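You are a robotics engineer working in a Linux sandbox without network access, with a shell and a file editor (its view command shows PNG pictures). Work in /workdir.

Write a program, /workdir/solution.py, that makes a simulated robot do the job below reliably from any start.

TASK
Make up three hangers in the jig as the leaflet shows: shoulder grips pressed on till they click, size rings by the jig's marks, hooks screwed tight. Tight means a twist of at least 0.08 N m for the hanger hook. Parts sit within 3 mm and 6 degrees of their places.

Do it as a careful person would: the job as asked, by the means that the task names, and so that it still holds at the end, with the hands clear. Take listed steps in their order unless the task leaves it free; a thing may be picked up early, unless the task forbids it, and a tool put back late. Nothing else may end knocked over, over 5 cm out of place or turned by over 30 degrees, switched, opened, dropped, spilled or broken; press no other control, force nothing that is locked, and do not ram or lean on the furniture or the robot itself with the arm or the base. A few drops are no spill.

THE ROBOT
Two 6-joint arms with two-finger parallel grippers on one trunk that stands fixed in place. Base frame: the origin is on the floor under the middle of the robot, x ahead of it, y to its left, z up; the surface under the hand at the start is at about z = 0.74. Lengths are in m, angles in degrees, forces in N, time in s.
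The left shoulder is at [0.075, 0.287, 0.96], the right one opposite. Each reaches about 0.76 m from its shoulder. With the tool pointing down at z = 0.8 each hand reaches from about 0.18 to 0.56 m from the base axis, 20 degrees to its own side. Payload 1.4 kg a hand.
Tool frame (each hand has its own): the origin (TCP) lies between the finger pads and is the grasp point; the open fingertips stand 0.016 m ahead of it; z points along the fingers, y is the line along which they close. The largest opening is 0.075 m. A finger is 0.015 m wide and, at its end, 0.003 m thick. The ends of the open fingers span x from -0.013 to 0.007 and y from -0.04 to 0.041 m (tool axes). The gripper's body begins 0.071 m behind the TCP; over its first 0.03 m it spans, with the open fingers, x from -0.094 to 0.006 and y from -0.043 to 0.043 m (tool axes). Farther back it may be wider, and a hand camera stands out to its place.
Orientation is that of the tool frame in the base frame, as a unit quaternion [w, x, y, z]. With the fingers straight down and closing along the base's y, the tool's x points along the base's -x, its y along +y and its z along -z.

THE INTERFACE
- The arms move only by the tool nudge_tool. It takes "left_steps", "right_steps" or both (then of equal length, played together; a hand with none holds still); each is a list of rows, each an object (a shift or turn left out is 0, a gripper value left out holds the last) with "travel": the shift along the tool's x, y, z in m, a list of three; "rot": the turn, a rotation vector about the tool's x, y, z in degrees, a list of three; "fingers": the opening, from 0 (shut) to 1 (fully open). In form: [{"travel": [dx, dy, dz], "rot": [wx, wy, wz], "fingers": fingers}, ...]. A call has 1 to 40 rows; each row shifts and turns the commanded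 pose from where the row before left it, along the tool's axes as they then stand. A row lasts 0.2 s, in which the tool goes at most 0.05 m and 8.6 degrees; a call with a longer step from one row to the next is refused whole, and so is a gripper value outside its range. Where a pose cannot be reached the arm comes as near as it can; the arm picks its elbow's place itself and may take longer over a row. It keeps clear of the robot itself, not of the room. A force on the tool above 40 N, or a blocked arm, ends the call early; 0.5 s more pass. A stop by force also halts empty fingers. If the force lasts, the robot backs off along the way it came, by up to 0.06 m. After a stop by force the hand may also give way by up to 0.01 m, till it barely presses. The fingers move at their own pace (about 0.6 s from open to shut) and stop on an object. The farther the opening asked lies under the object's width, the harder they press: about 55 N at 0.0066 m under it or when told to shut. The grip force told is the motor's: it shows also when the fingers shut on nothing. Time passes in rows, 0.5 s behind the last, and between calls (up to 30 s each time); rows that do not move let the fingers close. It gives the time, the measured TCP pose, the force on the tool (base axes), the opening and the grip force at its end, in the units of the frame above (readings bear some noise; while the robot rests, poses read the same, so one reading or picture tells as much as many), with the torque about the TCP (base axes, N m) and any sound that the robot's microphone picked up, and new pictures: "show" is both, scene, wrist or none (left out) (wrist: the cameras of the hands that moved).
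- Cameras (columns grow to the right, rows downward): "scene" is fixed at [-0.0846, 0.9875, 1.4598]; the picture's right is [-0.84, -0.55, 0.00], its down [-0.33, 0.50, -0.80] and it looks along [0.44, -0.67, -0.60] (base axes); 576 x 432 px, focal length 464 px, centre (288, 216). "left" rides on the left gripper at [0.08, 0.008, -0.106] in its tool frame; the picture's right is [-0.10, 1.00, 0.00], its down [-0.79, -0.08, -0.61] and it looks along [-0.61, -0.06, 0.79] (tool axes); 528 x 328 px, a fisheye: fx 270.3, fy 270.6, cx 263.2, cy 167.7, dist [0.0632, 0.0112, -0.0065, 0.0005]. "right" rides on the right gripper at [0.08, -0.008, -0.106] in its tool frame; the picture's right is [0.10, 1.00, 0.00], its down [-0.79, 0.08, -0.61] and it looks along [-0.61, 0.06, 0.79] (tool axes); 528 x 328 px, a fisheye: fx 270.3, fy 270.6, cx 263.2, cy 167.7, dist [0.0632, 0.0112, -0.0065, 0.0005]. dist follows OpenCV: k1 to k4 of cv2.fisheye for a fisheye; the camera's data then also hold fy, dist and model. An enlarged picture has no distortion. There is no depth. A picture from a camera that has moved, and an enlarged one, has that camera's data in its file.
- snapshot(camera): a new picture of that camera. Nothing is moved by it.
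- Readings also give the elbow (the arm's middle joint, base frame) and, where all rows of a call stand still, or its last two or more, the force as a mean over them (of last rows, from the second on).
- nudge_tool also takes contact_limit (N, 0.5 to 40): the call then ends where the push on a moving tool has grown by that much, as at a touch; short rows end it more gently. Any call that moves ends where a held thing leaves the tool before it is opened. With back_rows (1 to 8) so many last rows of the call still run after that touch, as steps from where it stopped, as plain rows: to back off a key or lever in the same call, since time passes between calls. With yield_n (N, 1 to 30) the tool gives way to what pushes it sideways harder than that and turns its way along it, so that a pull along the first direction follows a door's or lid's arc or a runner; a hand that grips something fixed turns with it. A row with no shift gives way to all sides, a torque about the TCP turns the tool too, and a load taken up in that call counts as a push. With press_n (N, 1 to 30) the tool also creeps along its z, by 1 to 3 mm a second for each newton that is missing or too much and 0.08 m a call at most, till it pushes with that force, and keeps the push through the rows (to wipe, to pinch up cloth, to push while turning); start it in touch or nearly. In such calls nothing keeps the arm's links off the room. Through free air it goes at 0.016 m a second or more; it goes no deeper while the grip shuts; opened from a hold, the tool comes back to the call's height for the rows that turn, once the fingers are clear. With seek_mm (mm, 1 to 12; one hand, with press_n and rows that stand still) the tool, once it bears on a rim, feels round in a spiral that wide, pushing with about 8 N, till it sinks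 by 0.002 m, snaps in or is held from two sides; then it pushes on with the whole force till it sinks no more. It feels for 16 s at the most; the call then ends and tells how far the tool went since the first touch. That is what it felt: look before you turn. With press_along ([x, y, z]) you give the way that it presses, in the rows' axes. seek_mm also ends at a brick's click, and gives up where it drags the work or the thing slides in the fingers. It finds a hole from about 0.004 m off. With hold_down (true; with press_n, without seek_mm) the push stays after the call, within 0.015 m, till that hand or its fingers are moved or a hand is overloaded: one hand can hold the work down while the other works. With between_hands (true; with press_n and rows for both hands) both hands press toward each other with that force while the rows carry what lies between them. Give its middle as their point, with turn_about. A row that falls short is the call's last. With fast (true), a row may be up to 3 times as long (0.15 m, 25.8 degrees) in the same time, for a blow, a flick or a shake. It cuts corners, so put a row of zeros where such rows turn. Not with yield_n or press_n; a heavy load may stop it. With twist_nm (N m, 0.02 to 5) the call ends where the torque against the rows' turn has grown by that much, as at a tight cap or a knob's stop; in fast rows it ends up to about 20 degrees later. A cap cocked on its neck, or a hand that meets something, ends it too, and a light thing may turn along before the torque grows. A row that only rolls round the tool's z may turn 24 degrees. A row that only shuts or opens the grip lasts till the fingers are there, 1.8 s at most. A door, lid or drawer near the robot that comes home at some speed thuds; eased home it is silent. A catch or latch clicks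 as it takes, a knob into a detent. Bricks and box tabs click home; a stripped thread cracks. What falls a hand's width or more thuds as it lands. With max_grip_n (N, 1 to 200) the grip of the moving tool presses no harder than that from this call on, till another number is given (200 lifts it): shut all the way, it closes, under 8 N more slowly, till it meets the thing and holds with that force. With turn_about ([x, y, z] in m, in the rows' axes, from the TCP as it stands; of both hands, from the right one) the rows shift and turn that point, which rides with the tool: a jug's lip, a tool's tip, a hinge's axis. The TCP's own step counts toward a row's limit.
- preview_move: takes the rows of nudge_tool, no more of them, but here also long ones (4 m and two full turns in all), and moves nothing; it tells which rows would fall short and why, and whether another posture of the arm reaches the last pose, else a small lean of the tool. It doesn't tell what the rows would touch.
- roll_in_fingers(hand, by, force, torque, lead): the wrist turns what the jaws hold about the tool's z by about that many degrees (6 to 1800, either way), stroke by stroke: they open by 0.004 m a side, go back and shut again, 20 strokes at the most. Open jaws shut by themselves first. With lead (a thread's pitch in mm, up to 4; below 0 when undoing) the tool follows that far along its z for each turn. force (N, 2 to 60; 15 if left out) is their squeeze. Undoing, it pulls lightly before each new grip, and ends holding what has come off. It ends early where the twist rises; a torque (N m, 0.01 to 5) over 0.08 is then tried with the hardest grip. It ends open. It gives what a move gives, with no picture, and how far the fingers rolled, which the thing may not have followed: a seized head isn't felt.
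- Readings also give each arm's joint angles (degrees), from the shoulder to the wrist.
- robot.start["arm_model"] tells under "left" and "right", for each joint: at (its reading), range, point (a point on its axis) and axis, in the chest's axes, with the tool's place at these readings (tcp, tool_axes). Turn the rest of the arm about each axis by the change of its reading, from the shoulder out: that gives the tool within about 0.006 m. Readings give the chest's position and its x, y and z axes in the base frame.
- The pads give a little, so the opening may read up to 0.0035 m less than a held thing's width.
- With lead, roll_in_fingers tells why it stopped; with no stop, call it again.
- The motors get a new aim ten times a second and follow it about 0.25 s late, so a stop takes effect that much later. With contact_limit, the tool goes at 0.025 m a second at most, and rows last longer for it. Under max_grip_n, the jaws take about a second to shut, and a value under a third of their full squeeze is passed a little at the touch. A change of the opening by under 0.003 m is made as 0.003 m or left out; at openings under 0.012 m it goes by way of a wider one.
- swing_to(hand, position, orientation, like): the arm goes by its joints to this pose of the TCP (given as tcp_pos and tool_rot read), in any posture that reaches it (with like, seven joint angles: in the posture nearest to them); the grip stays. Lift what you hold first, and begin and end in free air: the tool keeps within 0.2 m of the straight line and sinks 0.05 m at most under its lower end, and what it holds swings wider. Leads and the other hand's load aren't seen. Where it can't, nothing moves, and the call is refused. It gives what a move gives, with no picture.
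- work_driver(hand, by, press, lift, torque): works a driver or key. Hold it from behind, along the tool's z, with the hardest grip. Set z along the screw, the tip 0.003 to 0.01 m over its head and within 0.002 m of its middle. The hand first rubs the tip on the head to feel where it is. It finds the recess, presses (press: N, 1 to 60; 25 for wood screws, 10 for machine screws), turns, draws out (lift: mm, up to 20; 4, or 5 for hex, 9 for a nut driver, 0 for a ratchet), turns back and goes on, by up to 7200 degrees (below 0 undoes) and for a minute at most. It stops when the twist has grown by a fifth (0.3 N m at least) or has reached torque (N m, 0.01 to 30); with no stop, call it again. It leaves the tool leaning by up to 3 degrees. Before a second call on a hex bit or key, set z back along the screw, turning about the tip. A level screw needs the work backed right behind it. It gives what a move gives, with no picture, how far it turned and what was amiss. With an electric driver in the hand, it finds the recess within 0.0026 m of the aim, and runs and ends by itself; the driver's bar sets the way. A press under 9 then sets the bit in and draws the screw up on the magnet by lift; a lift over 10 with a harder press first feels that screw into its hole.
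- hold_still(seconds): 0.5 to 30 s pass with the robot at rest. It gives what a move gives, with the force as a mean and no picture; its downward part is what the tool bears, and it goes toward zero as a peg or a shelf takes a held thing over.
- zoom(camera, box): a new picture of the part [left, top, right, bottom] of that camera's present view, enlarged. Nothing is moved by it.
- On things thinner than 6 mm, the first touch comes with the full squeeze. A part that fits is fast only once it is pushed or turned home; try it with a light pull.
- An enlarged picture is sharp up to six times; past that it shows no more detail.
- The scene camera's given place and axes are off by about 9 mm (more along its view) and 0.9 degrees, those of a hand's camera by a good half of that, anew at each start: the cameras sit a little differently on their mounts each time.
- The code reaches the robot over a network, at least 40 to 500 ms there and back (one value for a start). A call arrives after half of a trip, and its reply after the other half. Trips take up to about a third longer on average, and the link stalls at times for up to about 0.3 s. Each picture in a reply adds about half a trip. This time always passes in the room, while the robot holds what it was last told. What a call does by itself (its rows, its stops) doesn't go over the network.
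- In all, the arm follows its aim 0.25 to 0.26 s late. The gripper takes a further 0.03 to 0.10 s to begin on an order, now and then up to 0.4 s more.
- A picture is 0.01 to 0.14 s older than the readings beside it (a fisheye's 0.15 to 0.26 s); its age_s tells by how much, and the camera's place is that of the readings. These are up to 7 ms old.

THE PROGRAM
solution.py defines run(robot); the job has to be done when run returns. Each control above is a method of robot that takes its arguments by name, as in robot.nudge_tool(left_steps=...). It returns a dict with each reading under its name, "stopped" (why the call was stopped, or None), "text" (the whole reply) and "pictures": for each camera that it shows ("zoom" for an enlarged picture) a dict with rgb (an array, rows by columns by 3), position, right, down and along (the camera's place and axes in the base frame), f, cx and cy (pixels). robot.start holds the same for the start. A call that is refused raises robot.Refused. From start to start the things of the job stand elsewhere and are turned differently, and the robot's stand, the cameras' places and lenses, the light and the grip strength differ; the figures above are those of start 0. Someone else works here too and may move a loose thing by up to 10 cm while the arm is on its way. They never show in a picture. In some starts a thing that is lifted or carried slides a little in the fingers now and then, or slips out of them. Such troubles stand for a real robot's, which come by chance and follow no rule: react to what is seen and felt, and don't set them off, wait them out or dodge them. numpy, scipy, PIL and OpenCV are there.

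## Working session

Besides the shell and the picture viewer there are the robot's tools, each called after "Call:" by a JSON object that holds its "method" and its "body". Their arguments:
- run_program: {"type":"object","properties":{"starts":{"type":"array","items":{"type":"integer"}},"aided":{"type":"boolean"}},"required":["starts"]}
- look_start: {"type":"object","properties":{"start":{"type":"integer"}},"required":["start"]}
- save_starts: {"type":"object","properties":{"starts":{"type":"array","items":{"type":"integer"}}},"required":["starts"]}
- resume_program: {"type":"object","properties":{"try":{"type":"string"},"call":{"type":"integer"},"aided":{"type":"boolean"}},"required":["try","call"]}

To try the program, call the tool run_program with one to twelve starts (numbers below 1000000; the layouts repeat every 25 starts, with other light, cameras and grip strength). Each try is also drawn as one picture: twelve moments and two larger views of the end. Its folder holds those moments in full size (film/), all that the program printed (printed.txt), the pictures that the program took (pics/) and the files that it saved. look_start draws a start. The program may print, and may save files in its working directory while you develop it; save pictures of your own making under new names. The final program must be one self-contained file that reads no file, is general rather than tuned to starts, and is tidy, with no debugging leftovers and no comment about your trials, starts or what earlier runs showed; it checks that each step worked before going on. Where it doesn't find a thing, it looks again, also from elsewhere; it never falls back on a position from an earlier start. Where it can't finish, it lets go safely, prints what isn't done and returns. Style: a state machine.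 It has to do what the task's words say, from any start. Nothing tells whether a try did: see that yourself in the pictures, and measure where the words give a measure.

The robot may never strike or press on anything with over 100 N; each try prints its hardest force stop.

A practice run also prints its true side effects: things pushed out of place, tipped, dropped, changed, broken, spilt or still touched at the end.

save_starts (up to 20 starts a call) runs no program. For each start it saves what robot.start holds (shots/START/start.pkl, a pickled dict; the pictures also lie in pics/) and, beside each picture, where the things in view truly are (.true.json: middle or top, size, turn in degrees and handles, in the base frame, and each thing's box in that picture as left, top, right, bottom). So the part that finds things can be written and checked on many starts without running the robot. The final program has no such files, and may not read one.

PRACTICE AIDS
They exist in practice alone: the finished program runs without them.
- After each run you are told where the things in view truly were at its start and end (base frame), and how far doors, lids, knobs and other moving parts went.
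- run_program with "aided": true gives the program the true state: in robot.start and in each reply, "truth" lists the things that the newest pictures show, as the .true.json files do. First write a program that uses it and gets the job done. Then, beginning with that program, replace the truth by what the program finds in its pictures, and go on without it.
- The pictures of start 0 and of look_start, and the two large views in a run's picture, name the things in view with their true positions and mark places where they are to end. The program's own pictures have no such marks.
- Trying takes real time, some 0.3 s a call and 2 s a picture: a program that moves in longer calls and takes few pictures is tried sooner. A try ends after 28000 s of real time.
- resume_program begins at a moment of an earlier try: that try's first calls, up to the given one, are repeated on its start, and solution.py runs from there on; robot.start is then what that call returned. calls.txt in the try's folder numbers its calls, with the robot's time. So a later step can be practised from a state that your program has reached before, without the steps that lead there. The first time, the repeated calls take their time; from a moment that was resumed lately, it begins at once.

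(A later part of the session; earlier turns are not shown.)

```bash
cd /workdir && cat src/h_planning.py
```

```text
# ---------------------------------------------------------------- grasps

FINGER_TIP = np.array([(6.7, 0, 16), (-2.4, 0, 16), (-11.8, 0, 7.5), (-19.1, 0, -2.2), (7.3, 0, -12)]) * MM
PAD = np.array([-2, 0, 4]) * MM
HOVER, FINGER_ROOM = 34 * MM, 16 * MM
# A tool pose in the thing's frame, the width between the pads, and how unwelcome the grasp is
# for carrying the thing and for setting it in its place.
Grasp = collections.namedtuple('Grasp', 'pose width carrying setting')


def pinch(azimuth, tilt, tip_height, short=0.0):
    """A tool pose whose fingertips end at this height, with their pads about the z axis or short of it."""
    pose = aimed(0, tilt)
    pad = carry(pose, [1.5 * MM, 0, 11 * MM])
    return rz(azimuth) @ shift(-pad[0] - short, 0, tip_height - carry(pose, FINGER_TIP)[:, 2].min()) @ pose


def stud_pinch(azimuth, tilt):
    """A grasp of a lying bar's stud, with the fingers just clear of the wood. In the bar's frame."""
    pose = pinch(azimuth, tilt, 1.2 * MM)
    tip = carry(pose, FINGER_TIP)
    low = np.vstack([np.linspace(a, b, 20) for a, b in itertools.combinations(tip, 2)])
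    nearest = low[low[:, 2] < 13 * MM, 0].max()
    return inverse(BAR_LYING) @ shift(BAR_LYING[0, 3] - BAR_HEIGHT - 3.5 * MM - nearest) @ pose


def wood_pinch(y, z, slope, tilt):
    """A grasp across a lying bar at (y, z) in mm, leaning along the wood's slope. In the bar's frame."""
    middle = carry(BAR_LYING, np.array([0, y, z]) * MM)
    return inverse(BAR_LYING) @ shift(*middle[:2]) @ pinch(90 + slope, tilt, 2 * MM)


def side_pinch(shape, azimuth, tilt):
    """A grasp of a small part about its middle that serves when it has tumbled over."""
    return shift(*shape.middle) @ aimed(azimuth, tilt) @ shift(-1.5 * MM, 0, -13 * MM)


def lying_span(stance, azimuth, tilt):
    """A grasp across the loop of a lying hook, with the very tips of the fingers. In the hook's frame."""
    return inverse(stance) @ shift(*carry(stance, [0, 0, LOOP_HEIGHT])[:2]) @ pinch(azimuth, tilt, 0.0)


def loop_span(azimuth, tilt, slope):
    """A grasp across a hook's whole loop, with the pads on a diameter that has this slope."""
    return shift(z=LOOP_HEIGHT) @ ry(-slope) @ aimed(azimuth, tilt) @ shift(*-PAD)


def loop_pinch(azimuth, tilt):
    """A grasp of a hook's wire from both faces of the loop, pointing at the loop's middle."""
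    return shift(z=LOOP_HEIGHT) @ aimed(azimuth, tilt) @ shift(z=-LOOP_RADIUS) @ shift(*-PAD)


GRASPS = {
    'bar': [Grasp(stud_pinch(azimuth, tilt), 5 * MM, (tilt / 60) ** 2, ((tilt + 32) / 18) ** 2)
            for azimuth in (0, 180) for tilt in (-32, -26, -20, -10, 0, 15, 30)] +
           [Grasp(pinch(azimuth, tilt, BAR_HEIGHT + 4 * MM), 5 * MM, (tilt / 70) ** 2, 0.0)
            for azimuth in range(0, 360, 30) for tilt in (0, 15, 30, 45)] +
           [Grasp(wood_pinch(side * y, z, side * slope + turn, tilt), width * MM, (tilt / 60) ** 2 + y / 200, np.inf)
            for y, z, slope, width in ((45, 48.5, -23, 26), (105, 23, -23, 23.5), (155, 9.5, 0, 19))
            for side in (-1, 1) for turn in (0, 180) for tilt in (0, 18, 36)],
    'grip': [Grasp(pinch(azimuth, tilt, tip * MM), width * MM, (tilt / 60) ** 2, (tilt / 60) ** 2)
             for azimuth, tip, width in ((0, 9.5, 32), (90, 5, 20.5), (180, 9.5, 32), (270, 5, 20.5))
             for tilt in range(-20, 50, 6)] +
            [Grasp(pinch(azimuth, 46, 9.5 * MM, 7 * MM), 32 * MM, 0.8, 0.8) for azimuth in (0, 180)] +
            [Grasp(side_pinch(GRIP, azimuth, tilt), width * MM, 1.0, 1.0)
             for azimuth, width in ((0, 32), (90, 20.5), (180, 32), (270, 20.5)) for tilt in range(60, 181, 30)],
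    'ring': [Grasp(pinch(azimuth, tilt, 3 * MM), 19.5 * MM, (tilt / 60) ** 2, (tilt / 60) ** 2)
             for azimuth in range(0, 360, 20) for tilt in range(-18, 46, 9)] +
            [Grasp(side_pinch(RING, 0, tilt), 19.5 * MM, 1.0, 1.0) for tilt in (60, 75, 90, 105, 120)],
    'hook': [Grasp(loop_span(azimuth, tilt, slope), 47.5 * MM, (tilt / 90) ** 2, (tilt / 70) ** 2)
             for azimuth in (-90, 90) for tilt in range(-10, 61, 10) for slope in (0, 20, 40)] +
            [Grasp(loop_pinch(azimuth, tilt), 3.5 * MM, (tilt / 90) ** 2, (tilt / 70) ** 2 + 0.3)
             for azimuth in (0, 180) for tilt in range(-10, 61, 10)] +
            [Grasp(lying_span(stance, azimuth, tilt), 47.5 * MM, 1.0, 1.0)
             for stance in HOOK_LYING for azimuth in (-90, 90) for tilt in (-34, -27, -10, 10, 30)],
}


def backed(tools, distance):
    """Tool poses drawn back as steeply upward as the pads allow."""
    closing, out = tools[..., :3, 1], np.array(tools)
    out[..., :3, 3] += unit([0, 0, 1] - closing[..., 2:] * closing) * distance
    return out


# ---------------------------------------------------------------- where parts go

# A pose for a part, the thing that it is set on there (None for the table), and how unwelcome it is to wait there.
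Spot = collections.namedtuple('Spot', 'pose anchor cost')
# How a part is set on, in mm over its spot: each stage lines it up at one height, within a tolerance (mm, degrees),
# and lowers it to another. Then the heights at which it is let go and comes to rest, and how far the fingers open.
Fitting = collections.namedtuple('Fitting', 'stages release rest room')
FITTINGS = {'bar': Fitting([(21, (1, 1, 1, 0.5, 1, 0.5), 13), (4, (4, 1, 1, 0.5, 2, 1), -2)], 0, 0, 16),
            'grip': Fitting([(8.6, (0.5, 0.5, 1, 1.5, 1.5, 1), 3)], 4.5, 1.5, 6),
            'ring': Fitting([(25, (0.25, 0.25, 1, 2, 2, 20), 13)], 13, 0, 16),
            'hook': Fitting([(11, (0.25, 0.25, 1, 1, 1, 10), 2)], 4, 4, 16)}
# How a part may wait on the table between two grasps, and how unwelcome that is.
STANCES = {'bar': [(BAR_LYING, 0.0), (UPRIGHT, 0.3)], 'grip': [(UPRIGHT, 0.0)], 'ring': [(UPRIGHT, 0.0)],
           'hook': [(UPRIGHT, 0.8)]}
REGRASP_COST, MOST_SPOTS = 1.0, 1500


def table_spots(cell, thing, stances, margin=16 * MM):
    """A sample of the spots on the table at which the thing is clear of all else."""
    low, size, step = np.array([-0.245, -0.62]), np.array([0.5, 1.26]), 4 * MM
    free = np.pad(np.ones((size / step).astype(int) - 2, np.uint8), 1)
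    for shape, pose in cell.obstacles([thing]):
        for solid in shape.solids:
            cells = (carry(inverse(cell.jig.pose) @ pose, solid.corners)[:, :2] - low) / step
            cv2.fillConvexPoly(free, cv2.convexHull(cells[:, ::-1].round().astype(np.int32)), 0)
    room = cv2.distanceTransform(free, cv2.DIST_L2, 3) * step
    places, choices = np.mgrid[-0.21:0.2:0.03, -0.57:0.58:0.03].reshape(2, -1).T, []
    for (stance, cost), turn in itertools.product(stances, range(0, 360, 15)):
        pose = rz(turn) @ stance
        cells = ((places[:, None] + carry(pose, thing.shape.points[::7])[:, :2] - low) / step).round().astype(int)
        cells = cells.clip(0, np.array(free.shape) - 1)
        choices += [(place, pose, cost + 0.3 * margin / least)
                    for place, least in zip(places, room[cells[..., 0], cells[..., 1]].min(1)) if least > margin]
    choices = [choices[k] for k in cell.random.permutation(len(choices))[:MOST_SPOTS]]
    return [Spot(cell.jig.pose @ shift(*place) @ pose, None, cost) for place, pose, cost in choices]


def waiting_spots(cell, thing):
    """Where a part can wait between two grasps: on the table, or a hook on a bare peg of the holder."""
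    stances = STANCES[thing.kind]
    if not any(stance is thing.stance for stance, _ in stances):
        stances = stances + [(thing.stance, 0.0)]
    pegs = [Spot(raised(foot, PEG_HEIGHT - THREAD_DEPTH - HOLDER_HEIGHT) @ rz(turn), holder, 0.3)
            for holder in cell.of_kind('holder') for foot in peg_feet(holder) for turn in range(0, 360, 15)
            if thing.kind == 'hook' and part_at(cell, 'hook', foot) in (None, thing)]
    return table_spots(cell, thing, stances) + pegs


def spots_as_held(cell, thing):
    """Spots on the table for a load just as it hangs in the fingers."""
    return table_spots(cell, thing, [(resting(thing.shape, thing.pose), 0.0)])


def tipping_spots(cell, thing):
    """Spots on the table at which a tumbled part, once let go, falls a quarter turn nearer to upright."""
    up = thing.pose[:3, 2]
    axis = unit(np.cross(up, [0, 0, 1])) if abs(up[2]) < 0.5 else thing.pose[:3, 1]
    return table_spots(cell, thing, [(resting(thing.shape, from_step(np.r_[0, 0, 0, axis * 73 * DEG]) @ thing.pose), 0.0)])


def release_pose(kind, spot):
    return raised(spot.pose, FITTINGS[kind].release * MM) if spot.anchor else spot.pose


# ---------------------------------------------------------------- choosing arm and grasp

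Transfer = collections.namedtuple('Transfer', 'thing arm grasp spot final')
HAND_CORNERS = Solid(hand_shape(40).corners).corners


def tool_costs(arm, tools):
    """The strain of working at each of an array of tool poses; infinite where the table is in the way."""
    heights = tools[..., 2, :3] @ HAND_CORNERS.T + tools[..., 2, 3:]
    heights -= np.where(HAND_CORNERS[:, 2] < -0.03, 6 * MM, -3 * MM)
    costs = np.maximum(*(strain(arm.model.rough_joints(backed(tools, height))) for height in (0, HOVER)))
    return np.where(heights.min(-1) > TABLE, costs, np.inf)


def hand_is_free(cell, arm, tool, gap, thing, margin=2.5 * MM):
    postures = [arm.model.joints(backed(tool, height)) for height in (2.5 * MM, HOVER)]
    return np.isfinite(postures).all() and all(cell.clearance(arm, q, gap, [thing], True) > margin for q in postures)


def cheapest_route(costs, carrying, setting, waiting, goal_count):
    """The best chain of up to three (pose, grasp, pose) links from the first pose to one of the next `goal_count`."""
    at_pose, steps, best = np.r_[0.0, np.full(len(costs) - 1, np.inf)], [], (np.inf, [])
    for _ in range(3):
        taking = at_pose[:, None] + costs
        leaving = taking.min(0) + carrying + costs
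        ending = leaving[1:1 + goal_count] + setting
        steps.append((taking.argmin(0), leaving.argmin(1)))
        if ending.min() < best[0]:
            goal, grasp = np.unravel_index(ending.argmin(), ending.shape)
            links = [(steps[-1][0][grasp], grasp, goal + 1)]
            for origins, grasps in steps[-2::-1]:
                grasp = grasps[links[0][0]]
                links.insert(0, (origins[grasp], grasp, links[0][0]))
            best = (ending.min(), links)
        at_pose = leaving.min(1) + waiting
    return best


def plan_route(cell, thing, goals, stops, failed):
    """The cost and the first transfer of the easiest way to bring a thing to one of the goals, by way of stops."""
    spots = [Spot(thing.pose, None, 0.0)] + goals + stops
    poses = np.array([release_pose(thing.kind, spot) for spot in spots])
    waiting = np.array([np.inf] * (1 + len(goals)) + [stop.cost + REGRASP_COST for stop in stops])
    choices = list(itertools.product(cell.arms, GRASPS[thing.kind]))
    carrying, setting = np.array([(grasp.carrying, grasp.setting) for _, grasp in choices]).T
    costs = np.stack([tool_costs(arm, poses @ grasp.pose) for arm, grasp in choices], 1)
    for old in failed:
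        costs[0] += [old.thing is thing and old.arm is arm
                     and np.linalg.norm(step_between(old.grasp.pose, grasp.pose)[3:]) < 15 * DEG for arm, grasp in choices]
    setting, checked = setting + [[goal.cost] for goal in goals], set()
    for _ in range(400):
        cost, links = cheapest_route(costs, carrying, setting, waiting, len(goals))
        for at, choice in {(at, choice) for start, choice, end in links for at in (start, end)} - checked:
            checked.add((at, choice))
            arm, grasp = choices[choice]
            room = FITTINGS[thing.kind].room * MM if spots[at].anchor else FINGER_ROOM
            if not hand_is_free(cell, arm, poses[at] @ grasp.pose, grasp.width + room, thing):
                costs[at, choice] = np.inf
        if links and all(np.isfinite(costs[[start, end], choice]).all() for start, choice, end in links):
            return cost, Transfer(thing, *choices[links[0][1]], spots[links[0][2]], len(links) == 1)
        if not links:
            break
    return np.inf, None


def next_transfer(cell, things, goals, failed):
    """Which of these things to move next toward the goals, and how; grasps like those that failed cost more."""
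    for regrasp, most in ((False, 1.6), (True, np.inf)):
        routes = [plan_route(cell, thing, goals, waiting_spots(cell, thing) if regrasp else [], failed)
                  for thing in things]
        cost, transfer = min(routes, key=lambda route: route[0])
        if cost < most:
            return transfer
    for thing in [thing for thing in things if thing.kind in ('grip', 'ring') and thing.stance is not UPRIGHT]:
        _, transfer = plan_route(cell, thing, tipping_spots(cell, thing), spots_as_held(cell, thing), failed)
        if transfer:
            return transfer._replace(final=False)
    raise Trouble(f'no arm can bring a {things[0].kind} to its place')


def spot_for_load(cell, arm, spots):
    """The spot, of these, that suits the load best as it sits in the fingers; None if the arm can reach none."""
    thing = arm.load
    tools = np.array([release_pose(thing.kind, spot) for spot in spots]).reshape(-1, 4, 4) @ inverse(arm.hold)
    for k in cheapest(tool_costs(arm, tools) + [spot.cost for spot in spots], 100):
        if hand_is_free(cell, arm, raised(tools[k], 2 * MM), arm.gap, thing, 0.0):
            return spots[k]
    return None
```

```bash
cd /workdir && cat src/g_cell.py
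```

```text
# ---------------------------------------------------------------- the work place, and ways through it

LEAFLET = box_shape(205, 380, -250, 250, 0, 275)
TRUNK = Shape([block(-200, 150, -480, 480, 780, 915), block(-20, 130, -380, 380, 915, 1010)])
WAY_MARGIN, TRUNK_MARGIN = 22 * MM, 8 * MM


def lifted(arm, q, height):
    """A posture above this one, drawn in toward the shoulder if the arm is too short for it."""
    tool = arm.model.tool(q)
    inward = unit(np.r_[(arm_base(arm.hand) - tool[:3, 3])[:2], 0])
    for back in (0, 0.03, 0.06):
        above = arm.model.rough_joints(shift(*inward * back) @ raised(tool, height))
        if np.isfinite(strain(above)):
            return above
    return q - SHOULDER * height / 0.009


class Cell:
    """Both arms, all that is known of the things around them, and free ways among these."""

    def __init__(self, robot):
        self.robot, self.arms = robot, [Arm(robot, hand) for hand in SIDE]
        self.jig, self.things, self.random = None, [], np.random.default_rng(0)

    def of_kind(self, kind):
        return [thing for thing in self.things if thing.kind == kind]

    def other(self, arm):
        return self.arms[self.arms[0] is arm]

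    def by_nearness(self, point):
        return sorted(self.arms, key=lambda arm: np.linalg.norm(point - arm_base(arm.hand)))

    def placed(self, ignore=()):
        return [(thing.shape, thing.pose) for thing in [self.jig, *self.things] if thing and thing not in ignore]

    def obstacles(self, ignore=()):
        return self.placed(ignore) + ([(LEAFLET, self.jig.pose)] if self.jig else [])

    def screens(self, ignore=()):
        """What may hide a thing from a camera."""
        return [arm.screen() for arm in self.arms] + self.placed(ignore)

    def clearance(self, arm, q, gap, ignore=(), alone=False, most=0.03):
        """How far the arm stays from everything in a posture; `alone` leaves out load, table and other arm."""
        links = arm.model.links(q)
        moving = [(hand_shape(round(gap / MM)), links[-1])]
        obstacles = self.obstacles((*ignore, arm.load)) + [(TRUNK, arm.model.base_error())]
        least = most
        if not alone:
            moving += [(arm.load.shape, links[-1] @ arm.hold)] if arm.load else []
            obstacles += self.other(arm).body()
            least = min(carry(pose, shape.points)[:, 2].min() - TABLE for shape, pose in moving)
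        least = min([least] + [separation(*part, *obstacle, most) for part in moving for obstacle in obstacles])
        least = min(least, separation(moving[0][0], forward(q, arm.hand), TRUNK, shift(TRUNK_MARGIN), most))
        joints = [link[:3, 3] for link in links[2:5]]
        forearm = np.vstack([np.linspace(a, b, 6) for a, b in zip(joints, joints[1:])])
        for shape, pose in obstacles + moving[1:]:
            least = min(least, shape.distance(carry(inverse(pose), forearm), most + 0.04) - 0.04)
        upper_arm = np.linspace(links[1][:3, 3], links[2][:3, 3], 8)
        for shape, pose in moving:
            least = min(least, shape.distance(carry(inverse(pose), upper_arm), most + 0.035) - 0.035)
        return least

    def _leg_is_free(self, arm, a, b, room_a, room_b):
        """Whether the straight way between two postures keeps its distance, or gains it from a tight end."""
        count = int(abs(b - a).max() / 2.5) + 2
        for k in sorted(range(1, count), key=lambda k: -(k & -k)):
            need = min(WAY_MARGIN, room_a + (k - 1) * 2 * MM, room_b + (count - k - 1) * 2 * MM) - 1.5 * MM
            if self.clearance(arm, a + (b - a) * k / count, arm.gap) < need:
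                return False
        return True

    def _way(self, arm, goal, samples):
        """The shortest free way through postures that lie above and about the straight one, or None."""
        random = self.random
        nodes = [arm.q, goal] + [lifted(arm, q, height) for q in (arm.q, goal) for height in (0.025, 0.05, 0.1, 0.16)]
        for _ in range(samples):
            blend = arm.q + (goal - arm.q) * np.clip(random.uniform(-0.2, 1.2) + random.normal(0, 0.2, 6), 0, 1)
            nodes.append(lifted(arm, blend, random.uniform(0, 0.22)) + random.normal(0, samples / 20, 6))
        nodes = np.clip(nodes, JOINT_LOW + 2, JOINT_HIGH - 2)
        nodes[:2] = arm.q, goal
        rooms = np.array([self.clearance(arm, q, arm.gap) for q in nodes])
        usable = rooms > np.where(np.arange(len(nodes)) < 10, min(rooms[:2]) - MM, WAY_MARGIN)
        lengths = np.linalg.norm((nodes[:, None] - nodes) * [1, 1.5, 1, 0.5, 0.5, 0.4], axis=2) + 3
        lengths, free = np.where(np.outer(usable, usable), lengths, np.inf), set()
        for _ in range(3 * samples + 30):
            before, route = dijkstra(lengths, indices=1, return_predecessors=True)[1], [0]
            if before[0] < 0:
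                break
            while route[-1] != 1:
                route.append(before[route[-1]])
            for leg in zip(route, route[1:]):
                if leg not in free and not self._leg_is_free(arm, *nodes[[*leg]], *rooms[[*leg]]):
                    lengths[leg] = lengths[leg[::-1]] = np.inf
                    break
                free.add(leg)
            else:
                return list(nodes[route[1:]])
        return None

    def travel(self, arm, goal):
        """Takes the arm to these joint readings by a free way."""
        if not np.isfinite(goal).all():
            raise Trouble(f'the {arm.hand} arm cannot reach that far')
        if not arm.synced:
            arm.sync()
        path = self._way(arm, goal, 0) or self._way(arm, goal, 60) or self._way(arm, goal, 250)
        if not path:
            raise Trouble(f'no free way for the {arm.hand} arm')
        arm.move(path, 0.6 if arm.load else 1.0)
        arm.sync()

    def park(self, arm):
        if not arm.parked:
            self.travel(arm, PARKED)

    def move_to_vantage(self, arm, point, distance, steep=25, turn=0):
        """Takes the camera to where it sees a point about `steep` degrees off the vertical; tells whether it can."""
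        self.park(self.other(arm))
        radial, poses, costs = heading(point - arm_base(arm.hand)), [], []
        for azimuth, slant, far in itertools.product(range(-60, 61, 15), range(-10, 71, 10), (0.85, 1, 1.2, 1.5, 2)):
            camera = aimed(radial + azimuth, slant - 23) @ arm.camera
            camera[:3, 3] = point - aimed(radial + azimuth, slant)[:3, 2] * distance * far
            poses.append(camera @ inverse(arm.camera))
            costs.append(((azimuth - turn) / 45) ** 2 + ((slant - steep) / 25) ** 2 + 8 * np.log(far) ** 2)
        joints = arm.model.rough_joints(np.array(poses))
        for k in cheapest(np.array(costs) + strain(joints), 40):
            if self.clearance(arm, joints[k], arm.gap) > 0.025:
                self.travel(arm, joints[k])
                return True
        return False

    def move_to_side_view(self, arm, points, across):
        """Takes the camera to where it sees these points at an angle to a level direction; tells whether it can."""
        middle, poses, costs = points.mean(0), [], []
        for azimuth, dip, far, aside, under in itertools.product(range(0, 360, 12), (12, 22, 32, 45),
                                                                 (0.2, 0.26, 0.33, 0.42), (-25, 0, 25), (0, 25)):
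            camera = aimed(azimuth + aside, 90 - dip - 23 - under) @ arm.camera
            camera[:3, 3] = middle - aimed(azimuth, 90 - dip)[:3, 2] * far
            poses.append(camera @ inverse(arm.camera))
            slant = angle_between(aimed(azimuth, 90 - dip)[:3, 2], across)
            costs.append(far / (np.sin(slant * DEG) ** 2 + 0.01) / 0.1 + dip / 30 + abs(aside) / 80 + under / 80)
        joints, other = arm.model.rough_joints(np.array(poses)), self.other(arm)
        screens = self.placed([other.load]) + other.body()
        for k in cheapest(np.array(costs) + strain(joints), 400):
            eye = (poses[k] @ arm.camera)[:3, 3]
            if (not any(shape.hides(carry(inverse(pose), eye), carry(inverse(pose), points), 0).any()
                        for shape, pose in screens) and self.clearance(arm, joints[k], arm.gap, most=0.06) > 0.05):
                self.travel(arm, joints[k])
                return True
        return False


# ---------------------------------------------------------------- looking at known things

JIG_CORNERS = np.array([0.3, -0.5]), np.array([0.8, 0.6])
WORK_CORNERS = np.array([-0.27, -0.68]), np.array([0.21, 0.68])
# The play of what a part is set on, and of a part in the fingers (along the tool's axes).
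PLAY = {'jig': np.zeros((6, 6)), 'holder': spread([1.5, 1.5, 0.4, 0.3, 0.3, 1]),
        'bar': spread([0.5, 0.7, 0.3, 0.1, 1.2, 0.3], shift(z=30 * MM))}
HOLD_PLAY = {'bar': [1.5, 0.5, 1.5, 1, 3, 1], 'grip': [1.5, 0.5, 1.5, 1, 3, 1],
             'ring': [1.5, 0.5, 1.5, 1, 3, 1], 'hook': [1.5, 0.7, 1.5, 2, 3, 2]}


def focus(thing, tool):
    """Where to look at a thing that a tool pose grasps: a bar is too long to be seen whole."""
    return tool[:3, 3] if thing.kind == 'bar' else thing.middle


def find(cell, arm, thing, doubt, point=None, radius=None, view=None, starts=(), rounds=5):
    """Fits a thing, near where it is taken to be, to a close look at it."""
    view = view or arm.look(thing.middle if point is None else point, radius or KINDS[thing.kind].radius)
    doubt = doubt + (0 if thing is arm.load else arm.model.doubt(arm.q, arm.trend, thing.pose))
    fit = search_fit(thing, [view], thing.pose, doubt, cell.screens([thing]), starts, rounds)
    NOTE('fit', arm, thing, [view], fit)
    return fit


def register(cell, arm, starts=()):
    """Corrects the arm's calibration by a look at the jig; tells whether the jig was seen."""
    fit = find(cell, arm, cell.jig, PLAY['jig'], starts=starts, rounds=12)
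    if fit.good:
        arm.model.learn(arm.q, arm.trend, cell.jig.pose, fit, PLAY['jig'])
    return fit.good


def sight(cell, arm, thing, slide, turn, point=None):
    """Finds a resting thing anew, and corrects the arm's calibration by it; tells whether it was seen."""
    doubt = thing.doubt(slide, turn)
    fit = find(cell, arm, thing, doubt, point)
    if fit.good:
        seen = inverse(arm.tool) @ fit.pose
        arm.model.learn(arm.q, arm.trend, thing.pose, fit, doubt)
        thing.slide_to(arm.tool @ seen)
    return fit.good


def sight_load(cell, arm):
    """Finds how the load sits in the fingers; tells whether it could."""
    thing = arm.load
    view = arm.look(focus(thing, arm.tool), KINDS[thing.kind].radius)
    for looseness in (1, 4):
        thing.pose = arm.tool @ arm.hold
        doubt = spread(np.multiply(HOLD_PLAY[thing.kind], looseness), inverse(arm.hold))
        fit = find(cell, arm, thing, doubt, view=view)
        if fit.good and fit.surprise < 30:
            thing.pose, arm.hold = fit.pose, inverse(arm.tool) @ fit.pose
            return True
    return False


def sight_at_spot(cell, eyes, thing, spot, offset=None, doubt=(2, 2, 2, 2, 2, 2)):
    """Finds a thing together with what it goes on, from each of these arms' cameras. Gives the spot's pose as seen.

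    The thing is the first arm's load, or else expected at an offset from the spot.
    Each further picture is shifted so that it shows the spot where the first one does.
    """
    anchor, views, seen = spot.anchor, [], None
    height, radius = {'bar': (0.04, 0.2), 'hook': (0.03, 0.07)}.get(thing.kind, (0.012, 0.05))
    point = carry(spot.pose, [0, 0, height])
    thing.pose = thing.pose if offset is None else spot.pose @ offset
    for eye in eyes:
        view = eye.look(point, radius)
        fit = find(cell, eye, anchor, PLAY[anchor.kind], view=view)
        if fit.good:
            moved = fit.pose @ inverse(anchor.pose)
            seen = moved if seen is None else seen
            view.pose = shift(*(carry(seen, spot.pose[:3, 3]) - carry(moved, spot.pose[:3, 3]))) @ view.pose
            views.append(view)
    if not views:
        raise Unseen(f'the {anchor.kind} is not to be seen')
    thing.pose = thing.pose if offset is None else seen @ thing.pose
    screens = cell.screens([thing, anchor]) + [(anchor.shape, seen @ anchor.pose)]
    fit = search_fit(thing, views, thing.pose, spread(doubt), screens)
    NOTE('fit', eyes[0], thing, views, fit)
    if not fit.good:
        raise Unseen(f'the {thing.kind} is not to be seen at its spot', None if offset is None else thing)
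    thing.pose = fit.pose
    if offset is None:
        eyes[0].hold = inverse(eyes[0].tool) @ fit.pose
    return seen @ spot.pose


# ---------------------------------------------------------------- looking for things

def look_for_jig(cell, arm):
    """Looks for the jig in the camera's whole view and ties the arm's calibration to it; tells whether it could."""
    view, screens = arm.look(), cell.screens([cell.jig])
    arm.tone = view.tone = table_tone(view, screens)
    for guess in resting_guesses(view, screens, 'jig', *JIG_CORNERS, 2):
        close = arm.look(guess.middle, 0.23)
        fit = search_fit(guess, [close], guess.pose, spread([25, 20, 20, 4, 4, 5]), screens, rounds=30)
        NOTE('fit', arm, guess, [close], fit)
        if fit.good:
            cell.jig = cell.jig or Thing('jig', shift(*fit.pose[:2, 3], TABLE) @ rz(heading(fit.pose[:3, 0])))
            return register(cell, arm, [fit.pose])
    return False


def stands_alone(cell, thing):
    """Whether no known thing is where this one would be."""
    return all(shape.distance(carry(inverse(pose), [thing.middle]), 5 * MM) >= 5 * MM for shape, pose in cell.obstacles())


def confirmed(cell, arm, guess, poses, slide, turn):
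    """The guess at whichever of these poses a close look bears out best, or None."""
    view, pairs = arm.look(guess.middle, 1.2 * guess.shape.radius + 0.02), []
    for pose in poses:
        thing = Thing(guess.kind, pose, guess.colour)
        pairs.append((find(cell, arm, thing, thing.doubt(slide, turn), view=view, rounds=1 if poses[1:] else 4), thing))
        if pairs[-1][0].support > 0.85 or max(fit.share for fit, _ in pairs) < 0.1:
            break
    fit, thing = max(pairs, key=lambda pair: pair[0].score)
    thing.slide_to(fit.pose)
    return thing if fit.good and fit.support > 0.68 and fit.share > 0.25 else None


def poses_to_try(guess, tumbled):
    """The poses that a thing may have that looks like this guess from afar."""
    stances = KINDS[guess.kind].stances
    place, turns = guess.pose @ inverse(stances[0]), sorted(range(-180, 180, 15), key=abs)
    if guess.kind == 'hook':
        return [place @ rz(turn) @ stance for turn in turns[:3] for stance in HOOK_LYING]
    poses = [guess.pose @ rz(turn) for turn in (turns[:12] if guess.kind == 'grip' else [0])]
    if tumbled and guess.kind in ('grip', 'ring'):
        poses += [place @ rz(turn) @ stance for turn in turns for stance in stances[1:4]]
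    return poses


def lacks(cell, kind, colour=None):
    """Whether fewer such things are known than the job has."""
    known = [thing for thing in cell.of_kind(kind) if colour in (None, thing.colour)]
    return len(known) < (1 if kind == 'ring' and colour else {'holder': 1, 'grip': 6}.get(kind, 3))


def look_for_parts(cell, arm, kinds, tumbled):
    """Adds what the camera's whole view shows of the things of these kinds that are still missing from the table."""
    view, corners = arm.look(), [corner + cell.jig.pose[:2, 3] for corner in WORK_CORNERS]
    for kind in kinds:
        screens = cell.screens() + [(LEAFLET, cell.jig.pose)]
        for guess in resting_guesses(view, screens, kind, *corners, 8) if lacks(cell, kind) else []:
            if lacks(cell, kind, guess.colour) and stands_alone(cell, guess):
                thing = confirmed(cell, arm, guess, poses_to_try(guess, tumbled), 5, 15 if kind == 'grip' else 8)
                if thing and stands_alone(cell, thing):
                    cell.things.append(thing)


def look_at_spot(cell, arm, guess):
    """Adds a part, unless it is known, if the camera shows it where it is guessed; a hook may have any turn."""
    if lacks(cell, guess.kind, guess.colour) and not part_at(cell, guess.kind, guess.pose):
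        poses = [guess.pose @ rz(turn) for turn in (range(0, 360, 45) if guess.kind == 'hook' else [0])]
        thing = confirmed(cell, arm, guess, poses, 2, 15 if guess.kind == 'hook' else 2)
        cell.things += [thing] if thing else []


def part_at(cell, kind, pose):
    """The part of this kind that is at the place of a pose, or None."""
    return next((part for part in cell.of_kind(kind) if np.linalg.norm(part.pose[:3, 3] - pose[:3, 3]) < 0.01), None)


def peg_feet(holder):
    return [holder.pose @ shift(peg, 0, HOLDER_HEIGHT) for peg in PEGS]
```

```bash
cd /workdir && grep -n -A400 "call 52[0-9]" runs/030_start26/log.txt | sed -n 1,110p | cut -c1-200
```

```text
338:FASTEN call 526 cpu 149 [the right grip of the far hanger] 
339-  o273 c532 r jig 0.85/700/0.52/11 | 1.9 -0.2 0.4 -0.1 -0.0 -0.3
340-  o274 c533 r bar 0.94/100/0.96/2 | -0.4 0.1 -0.1 -0.1 -0.5 0.1
341-  o275 c533 r grip 0.82/222/0.97/2 | 0.0 -1.3 -0.3 0.1 0.3 0.1
342-  lined 5 -0.38 -0.33 -0.00 0.29 -0.16 0.30
343-  press 4 3.2 -1.9 -1.7 14.6 
344-  press 7 4.4 -1.6 -1.6 13.0 
345-  press 10 5.6 -1.7 -1.8 11.4 
346-  press 13 6.9 -2.2 -1.9 9.7 
347-  HEARD snap call 546
348-  TEXT 546 heard: snap stops so far: 1 stopped in row 4 (right hand): the arm was blocked (hand on something outside); the commanded pose is now the measured one | q 19 64 51 22 89 2
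349-  STOPPED stopped in row 4 (right hand): the arm was blocked (hand on something outside); the commanded pose is now the measured one call 546 | clock: 778.7
350-left_tcp_pos: [0.2842, 0.4554, 1.1536]
351-left_tool_rot: [0.407, -0.268, 0.864, 0.127]
352-left_force: [0.5, 0.6, -0.6]
353-left_mean force: [-0.22, -0.58, -0.94]
354-left_ft_torque: [0.02, -0.02, -0.04
355-!! FASTEN: the right arm was stopped: stopped in row 4 (right hand): the arm was blocked (hand on something outside); the commanded pose is now the measured one
356-RECOVER call 546 cpu 150 [the right grip of the far hanger] 
357-  TEXT 550 stops so far: 1 | q 19 64 51 22 89 2
358-CHOOSE call 552 cpu 150 [the right grip of the far hanger] 
359-FASTEN call 552 cpu 150 [the right grip of the far hanger] 
360-  o276 c556 r jig 0.87/700/0.46/2 | 0.2 0.4 -0.3 -0.0 -0.0 0.1
361-  o277 c557 r bar 0.96/119/0.96/1 | -0.1 0.3 0.0 -0.0 0.4 0.3
362-  o278 c557 r grip 0.82/220/0.97/2 | -0.5 -1.1 -1.3 -0.1 0.6 -0.0
363-  lined 1 0.47 -0.49 -0.00 0.24 -0.29 -0.15
364-  press 4 3.2 -3.4 -1.1 13.6 
365-  press 7 4.4 -2.9 -1.1 12.4 
366-  press 10 5.7 -3.3 -1.0 10.7 
367-  press 13 6.9 -3.1 -1.4 9.4 
368-  TEXT 566 stops so far: 2 stopped in row 4 (right hand): the arm was blocked (hand on something outside); the commanded pose is now the measured one | q 19 65 50 22 89 2
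369-  STOPPED stopped in row 4 (right hand): the arm was blocked (hand on something outside); the commanded pose is now the measured one call 566 | clock: 805.0
370-left_tcp_pos: [0.2842, 0.4554, 1.1536]
371-left_tool_rot: [0.407, -0.268, 0.864, 0.126]
372-left_force: [0.2, -0.2, 0.3]
373-left_mean force: [-0.26, -0.15, 0.03]
374-left_ft_torque: [0.01, 0.02, 0.01]
375-l
376-!! FASTEN: the right arm was stopped: stopped in row 4 (right hand): the arm was blocked (hand on something outside); the commanded pose is now the measured one
377-RECOVER call 566 cpu 152 [the right grip of the far hanger] 
378-CHOOSE call 572 cpu 152 [the right grip of the far hanger] 
379-FASTEN call 572 cpu 152 [the right grip of the far hanger] 
380-  o279 c576 r jig 0.88/700/0.47/1 | 0.1 -0.3 -0.7 -0.1 -0.0 0.0
381-  o280 c577 r bar 0.97/120/0.96/1 | -0.2 0.3 -0.0 -0.1 0.3 0.3
382-  o281 c577 r grip 0.84/220/0.97/2 | -0.4 -1.1 -1.3 -0.0 1.2 0.1
383-  lined 2 0.16 -0.69 -0.00 0.26 -0.22 -0.07
384-  press 4 3.2 -3.3 -1.2 13.9 
385-  press 7 4.4 -3.3 -1.2 12.3 
386-  press 10 5.6 -3.5 -1.3 10.8 
387-  press 13 6.9 -4.4 -1.8 8.9 
388-  STOPPED stopped in row 4 (right hand): the arm was blocked (hand on something outside); the commanded pose is now the measured one call 587 | clock: 833.0
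389-left_tcp_pos: [0.2842, 0.4555, 1.1535]
390-left_tool_rot: [0.407, -0.268, 0.864, 0.126]
391-left_force: [0.0, -0.7, 0.7]
392-left_mean force: [0.18, -0.12, 0.2]
393-left_ft_torque: [0.01, 0.01, -0.04]
394-le
395-!! FASTEN: the right arm was stopped: stopped in row 4 (right hand): the arm was blocked (hand on something outside); the commanded pose is now the measured one
396-RECOVER call 587 cpu 153 [the right grip of the far hanger] 
397-CHOOSE call 593 cpu 153 [the right grip of the far hanger] 
398-FASTEN call 593 cpu 153 [the right grip of the far hanger] 
399-  o282 c597 r jig 0.87/700/0.36/1 | 0.3 0.1 0.6 0.0 0.0 -0.1
400-  o283 c598 r bar 0.94/101/0.92/1 | 0.2 0.4 0.1 -0.0 -0.6 0.2
401-  o284 c598 r grip 0.83/217/0.97/3 | -0.4 -1.1 -1.3 -0.1 2.2 0.3
402-  lined 4 -0.10 0.36 -0.00 0.73 -0.15 0.41
403-  press 4 3.2 -2.0 -3.0 13.3 
404-  press 7 4.4 -1.9 -2.7 11.7 
405-  press 10 5.7 -2.2 -3.2 10.1 
406-  press 13 6.9 -2.3 -3.0 8.9 
407-  press 16 8.1 -2.8 -3.2 7.4 
408-  press 0 9.3 52.7 17.0 -18.4 
409-  TEXT 613 stops so far: 4, the hardest at 40 N stopped in row 4 (right hand): the force on the tool passed its limit at 40 N (the readings are from after the stop); the commanded pose is now the 
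410-  STOPPED stopped in row 4 (right hand): the force on the tool passed its limit at 40 N (the readings are from after the stop); the commanded pose is now the measured one call 613 | clock: 871.5
411-left_tcp_pos: [0.2842, 0.4555, 1.1535]
412-left_tool_rot: [0.407, -0.268, 0.864, 0.126]
413-left_force: [0.2, 0.2, -0.8]
414-left_mean force: [-0.62, 0.43, 0.06]
415-left_ft_torque: [-0.02, -0.01, 0.04]
416-
417-!! FASTEN: the right arm was stopped: stopped in row 4 (right hand): the force on the tool passed its limit at 40 N (the readings are from after the stop); the commanded pose is now the measured o
418-RECOVER call 613 cpu 154 [the right grip of the far hanger] 
419-  TEXT 617 stops so far: 4, the hardest at 40 N | q 19 86 19 23 90 2
420-CHOOSE call 619 cpu 154 [the right grip of the far hanger] 
421-FASTEN call 619 cpu 154 [the right grip of the far hanger] 
422-  o285 c623 r jig 0.85/700/0.51/3 | 1.4 0.7 -0.2 0.0 -0.1 -0.0
423-  o286 c624 r bar 0.95/120/0.94/3 | -0.6 0.5 0.2 -0.1 0.7 0.2
424-  o287 c624 r grip 0.85/220/0.97/3 | -1.0 -1.2 -0.9 0.0 0.8 0.1
425-  lined 1 -0.29 -0.10 -0.00 -0.03 -0.20 0.12
426-  press 4 3.2 -2.5 -2.2 13.6 
427-  press 7 4.4 -2.5 -2.3 11.9 
428-  press 10 5.6 -2.0 -2.3 10.5 
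429-  press 13 6.9 -3.4 -2.8 8.6 
430-  TEXT 633 stops so far: 5, the hardest at 40 N stopped in row 4 (right hand): the arm was blocked (hand on something outside); the commanded pose is now the measured one | q 19 64 51 22 89 2
431-  STOPPED stopped in row 4 (right hand): the arm was blocked (hand on something outside); the commanded pose is now the measured one call 633 | clock: 901.6
432-left_tcp_pos: [0.2842, 0.4555, 1.1535]
433-left_tool_rot: [0.407, -0.268, 0.864, 0.126]
434-left_force: [-1.0, -0.5, 0.0]
435-left_mean force: [0.08, -0.22, 0.31]
436-left_ft_torque: [-0.02, 0.02, -0.01]
437-!! FASTEN: the right arm was stopped: stopped in row 4 (right hand): the arm was blocked (hand on something outside); the commanded pose is now the measured one
438-RECOVER call 633 cpu 156 [the right grip of the far hanger] 
439-CHOOSE call 639 cpu 156 [the right grip of the far hanger] 
440-FASTEN call 639 cpu 156 [the right grip of the far hanger] 
441-  o288 c643 r jig 0.87/700/0.51/2 | -0.6 0.4 -0.2 -0.0 0.0 0.1
442-  o289 c644 r bar 0.96/119/0.94/2 | -0.2 0.7 0.0 -0.1 0.3 0.3
443-  o290 c644 r grip 0.83/216/0.97/2 | -0.3 -1.1 -1.4 -0.1 1.2 0.2
444-  lined 1 -0.49 -0.26 -0.00 -0.01 -0.39 0.04
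445-  press 4 3.2 -1.1 -1.5 13.5 
446-  press 7 4.4 -1.1 -1.8 11.9 
447-  press 10 5.7 -1.2 -1.6 10.7 
```

```bash
cd /workdir && grep -n '!!\|STOPPED\|HEARD' runs/030_start34/log.txt | cut -c1-180
```

```text
94:  STOPPED stopped in row 5 (left hand): the held thing left the tool; the commanded pose is now the measured one call 151 | clock: 200.9
101:!! DELIVER: the bar slipped out of the fingers
209:  HEARD thud call 361
211:  STOPPED stopped in row 20 (left hand): the held thing left the tool; the commanded pose is now the measured one call 361 | clock: 516.5
218:!! DELIVER: the bar slipped out of the fingers
317:  HEARD snap call 521
394:!! DELIVER: the grip does not go on
474:!! DELIVER: the grip does not go on
558:!! DELIVER: the grip does not go on
577:  STOPPED stopped in row 3 (left hand): the force on the tool passed its limit at 40 N (the readings are from after the stop); the commanded pose is now the measured one call 9
584:!! DELIVER: the left arm was stopped: stopped in row 3 (left hand): the force on the tool passed its limit at 40 N (the readings are from after the stop); the commanded pose is
616:!! DELIVER: the grip is not to be seen at its spot
686:!! DELIVER: the grip does not go on
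770:!! DELIVER: the grip does not go on
845:!! DELIVER: the left arm cannot reach that far
856:  STOPPED stopped in row 4 (right hand): the arm was blocked (hand on something outside); the commanded pose is now the measured one call 1356 | clock: 1928.3
862:!! FASTEN: the right arm was stopped: stopped in row 4 (right hand): the arm was blocked (hand on something outside); the commanded pose is now the measured one
865:!! Not done: the right grip of the far hanger, the left grip of the middle hanger, the right grip of the middle hanger, the left grip of the near hanger, the right grip of the 
866:!! calls 1364 cpu 361 done 4 MB 148
```

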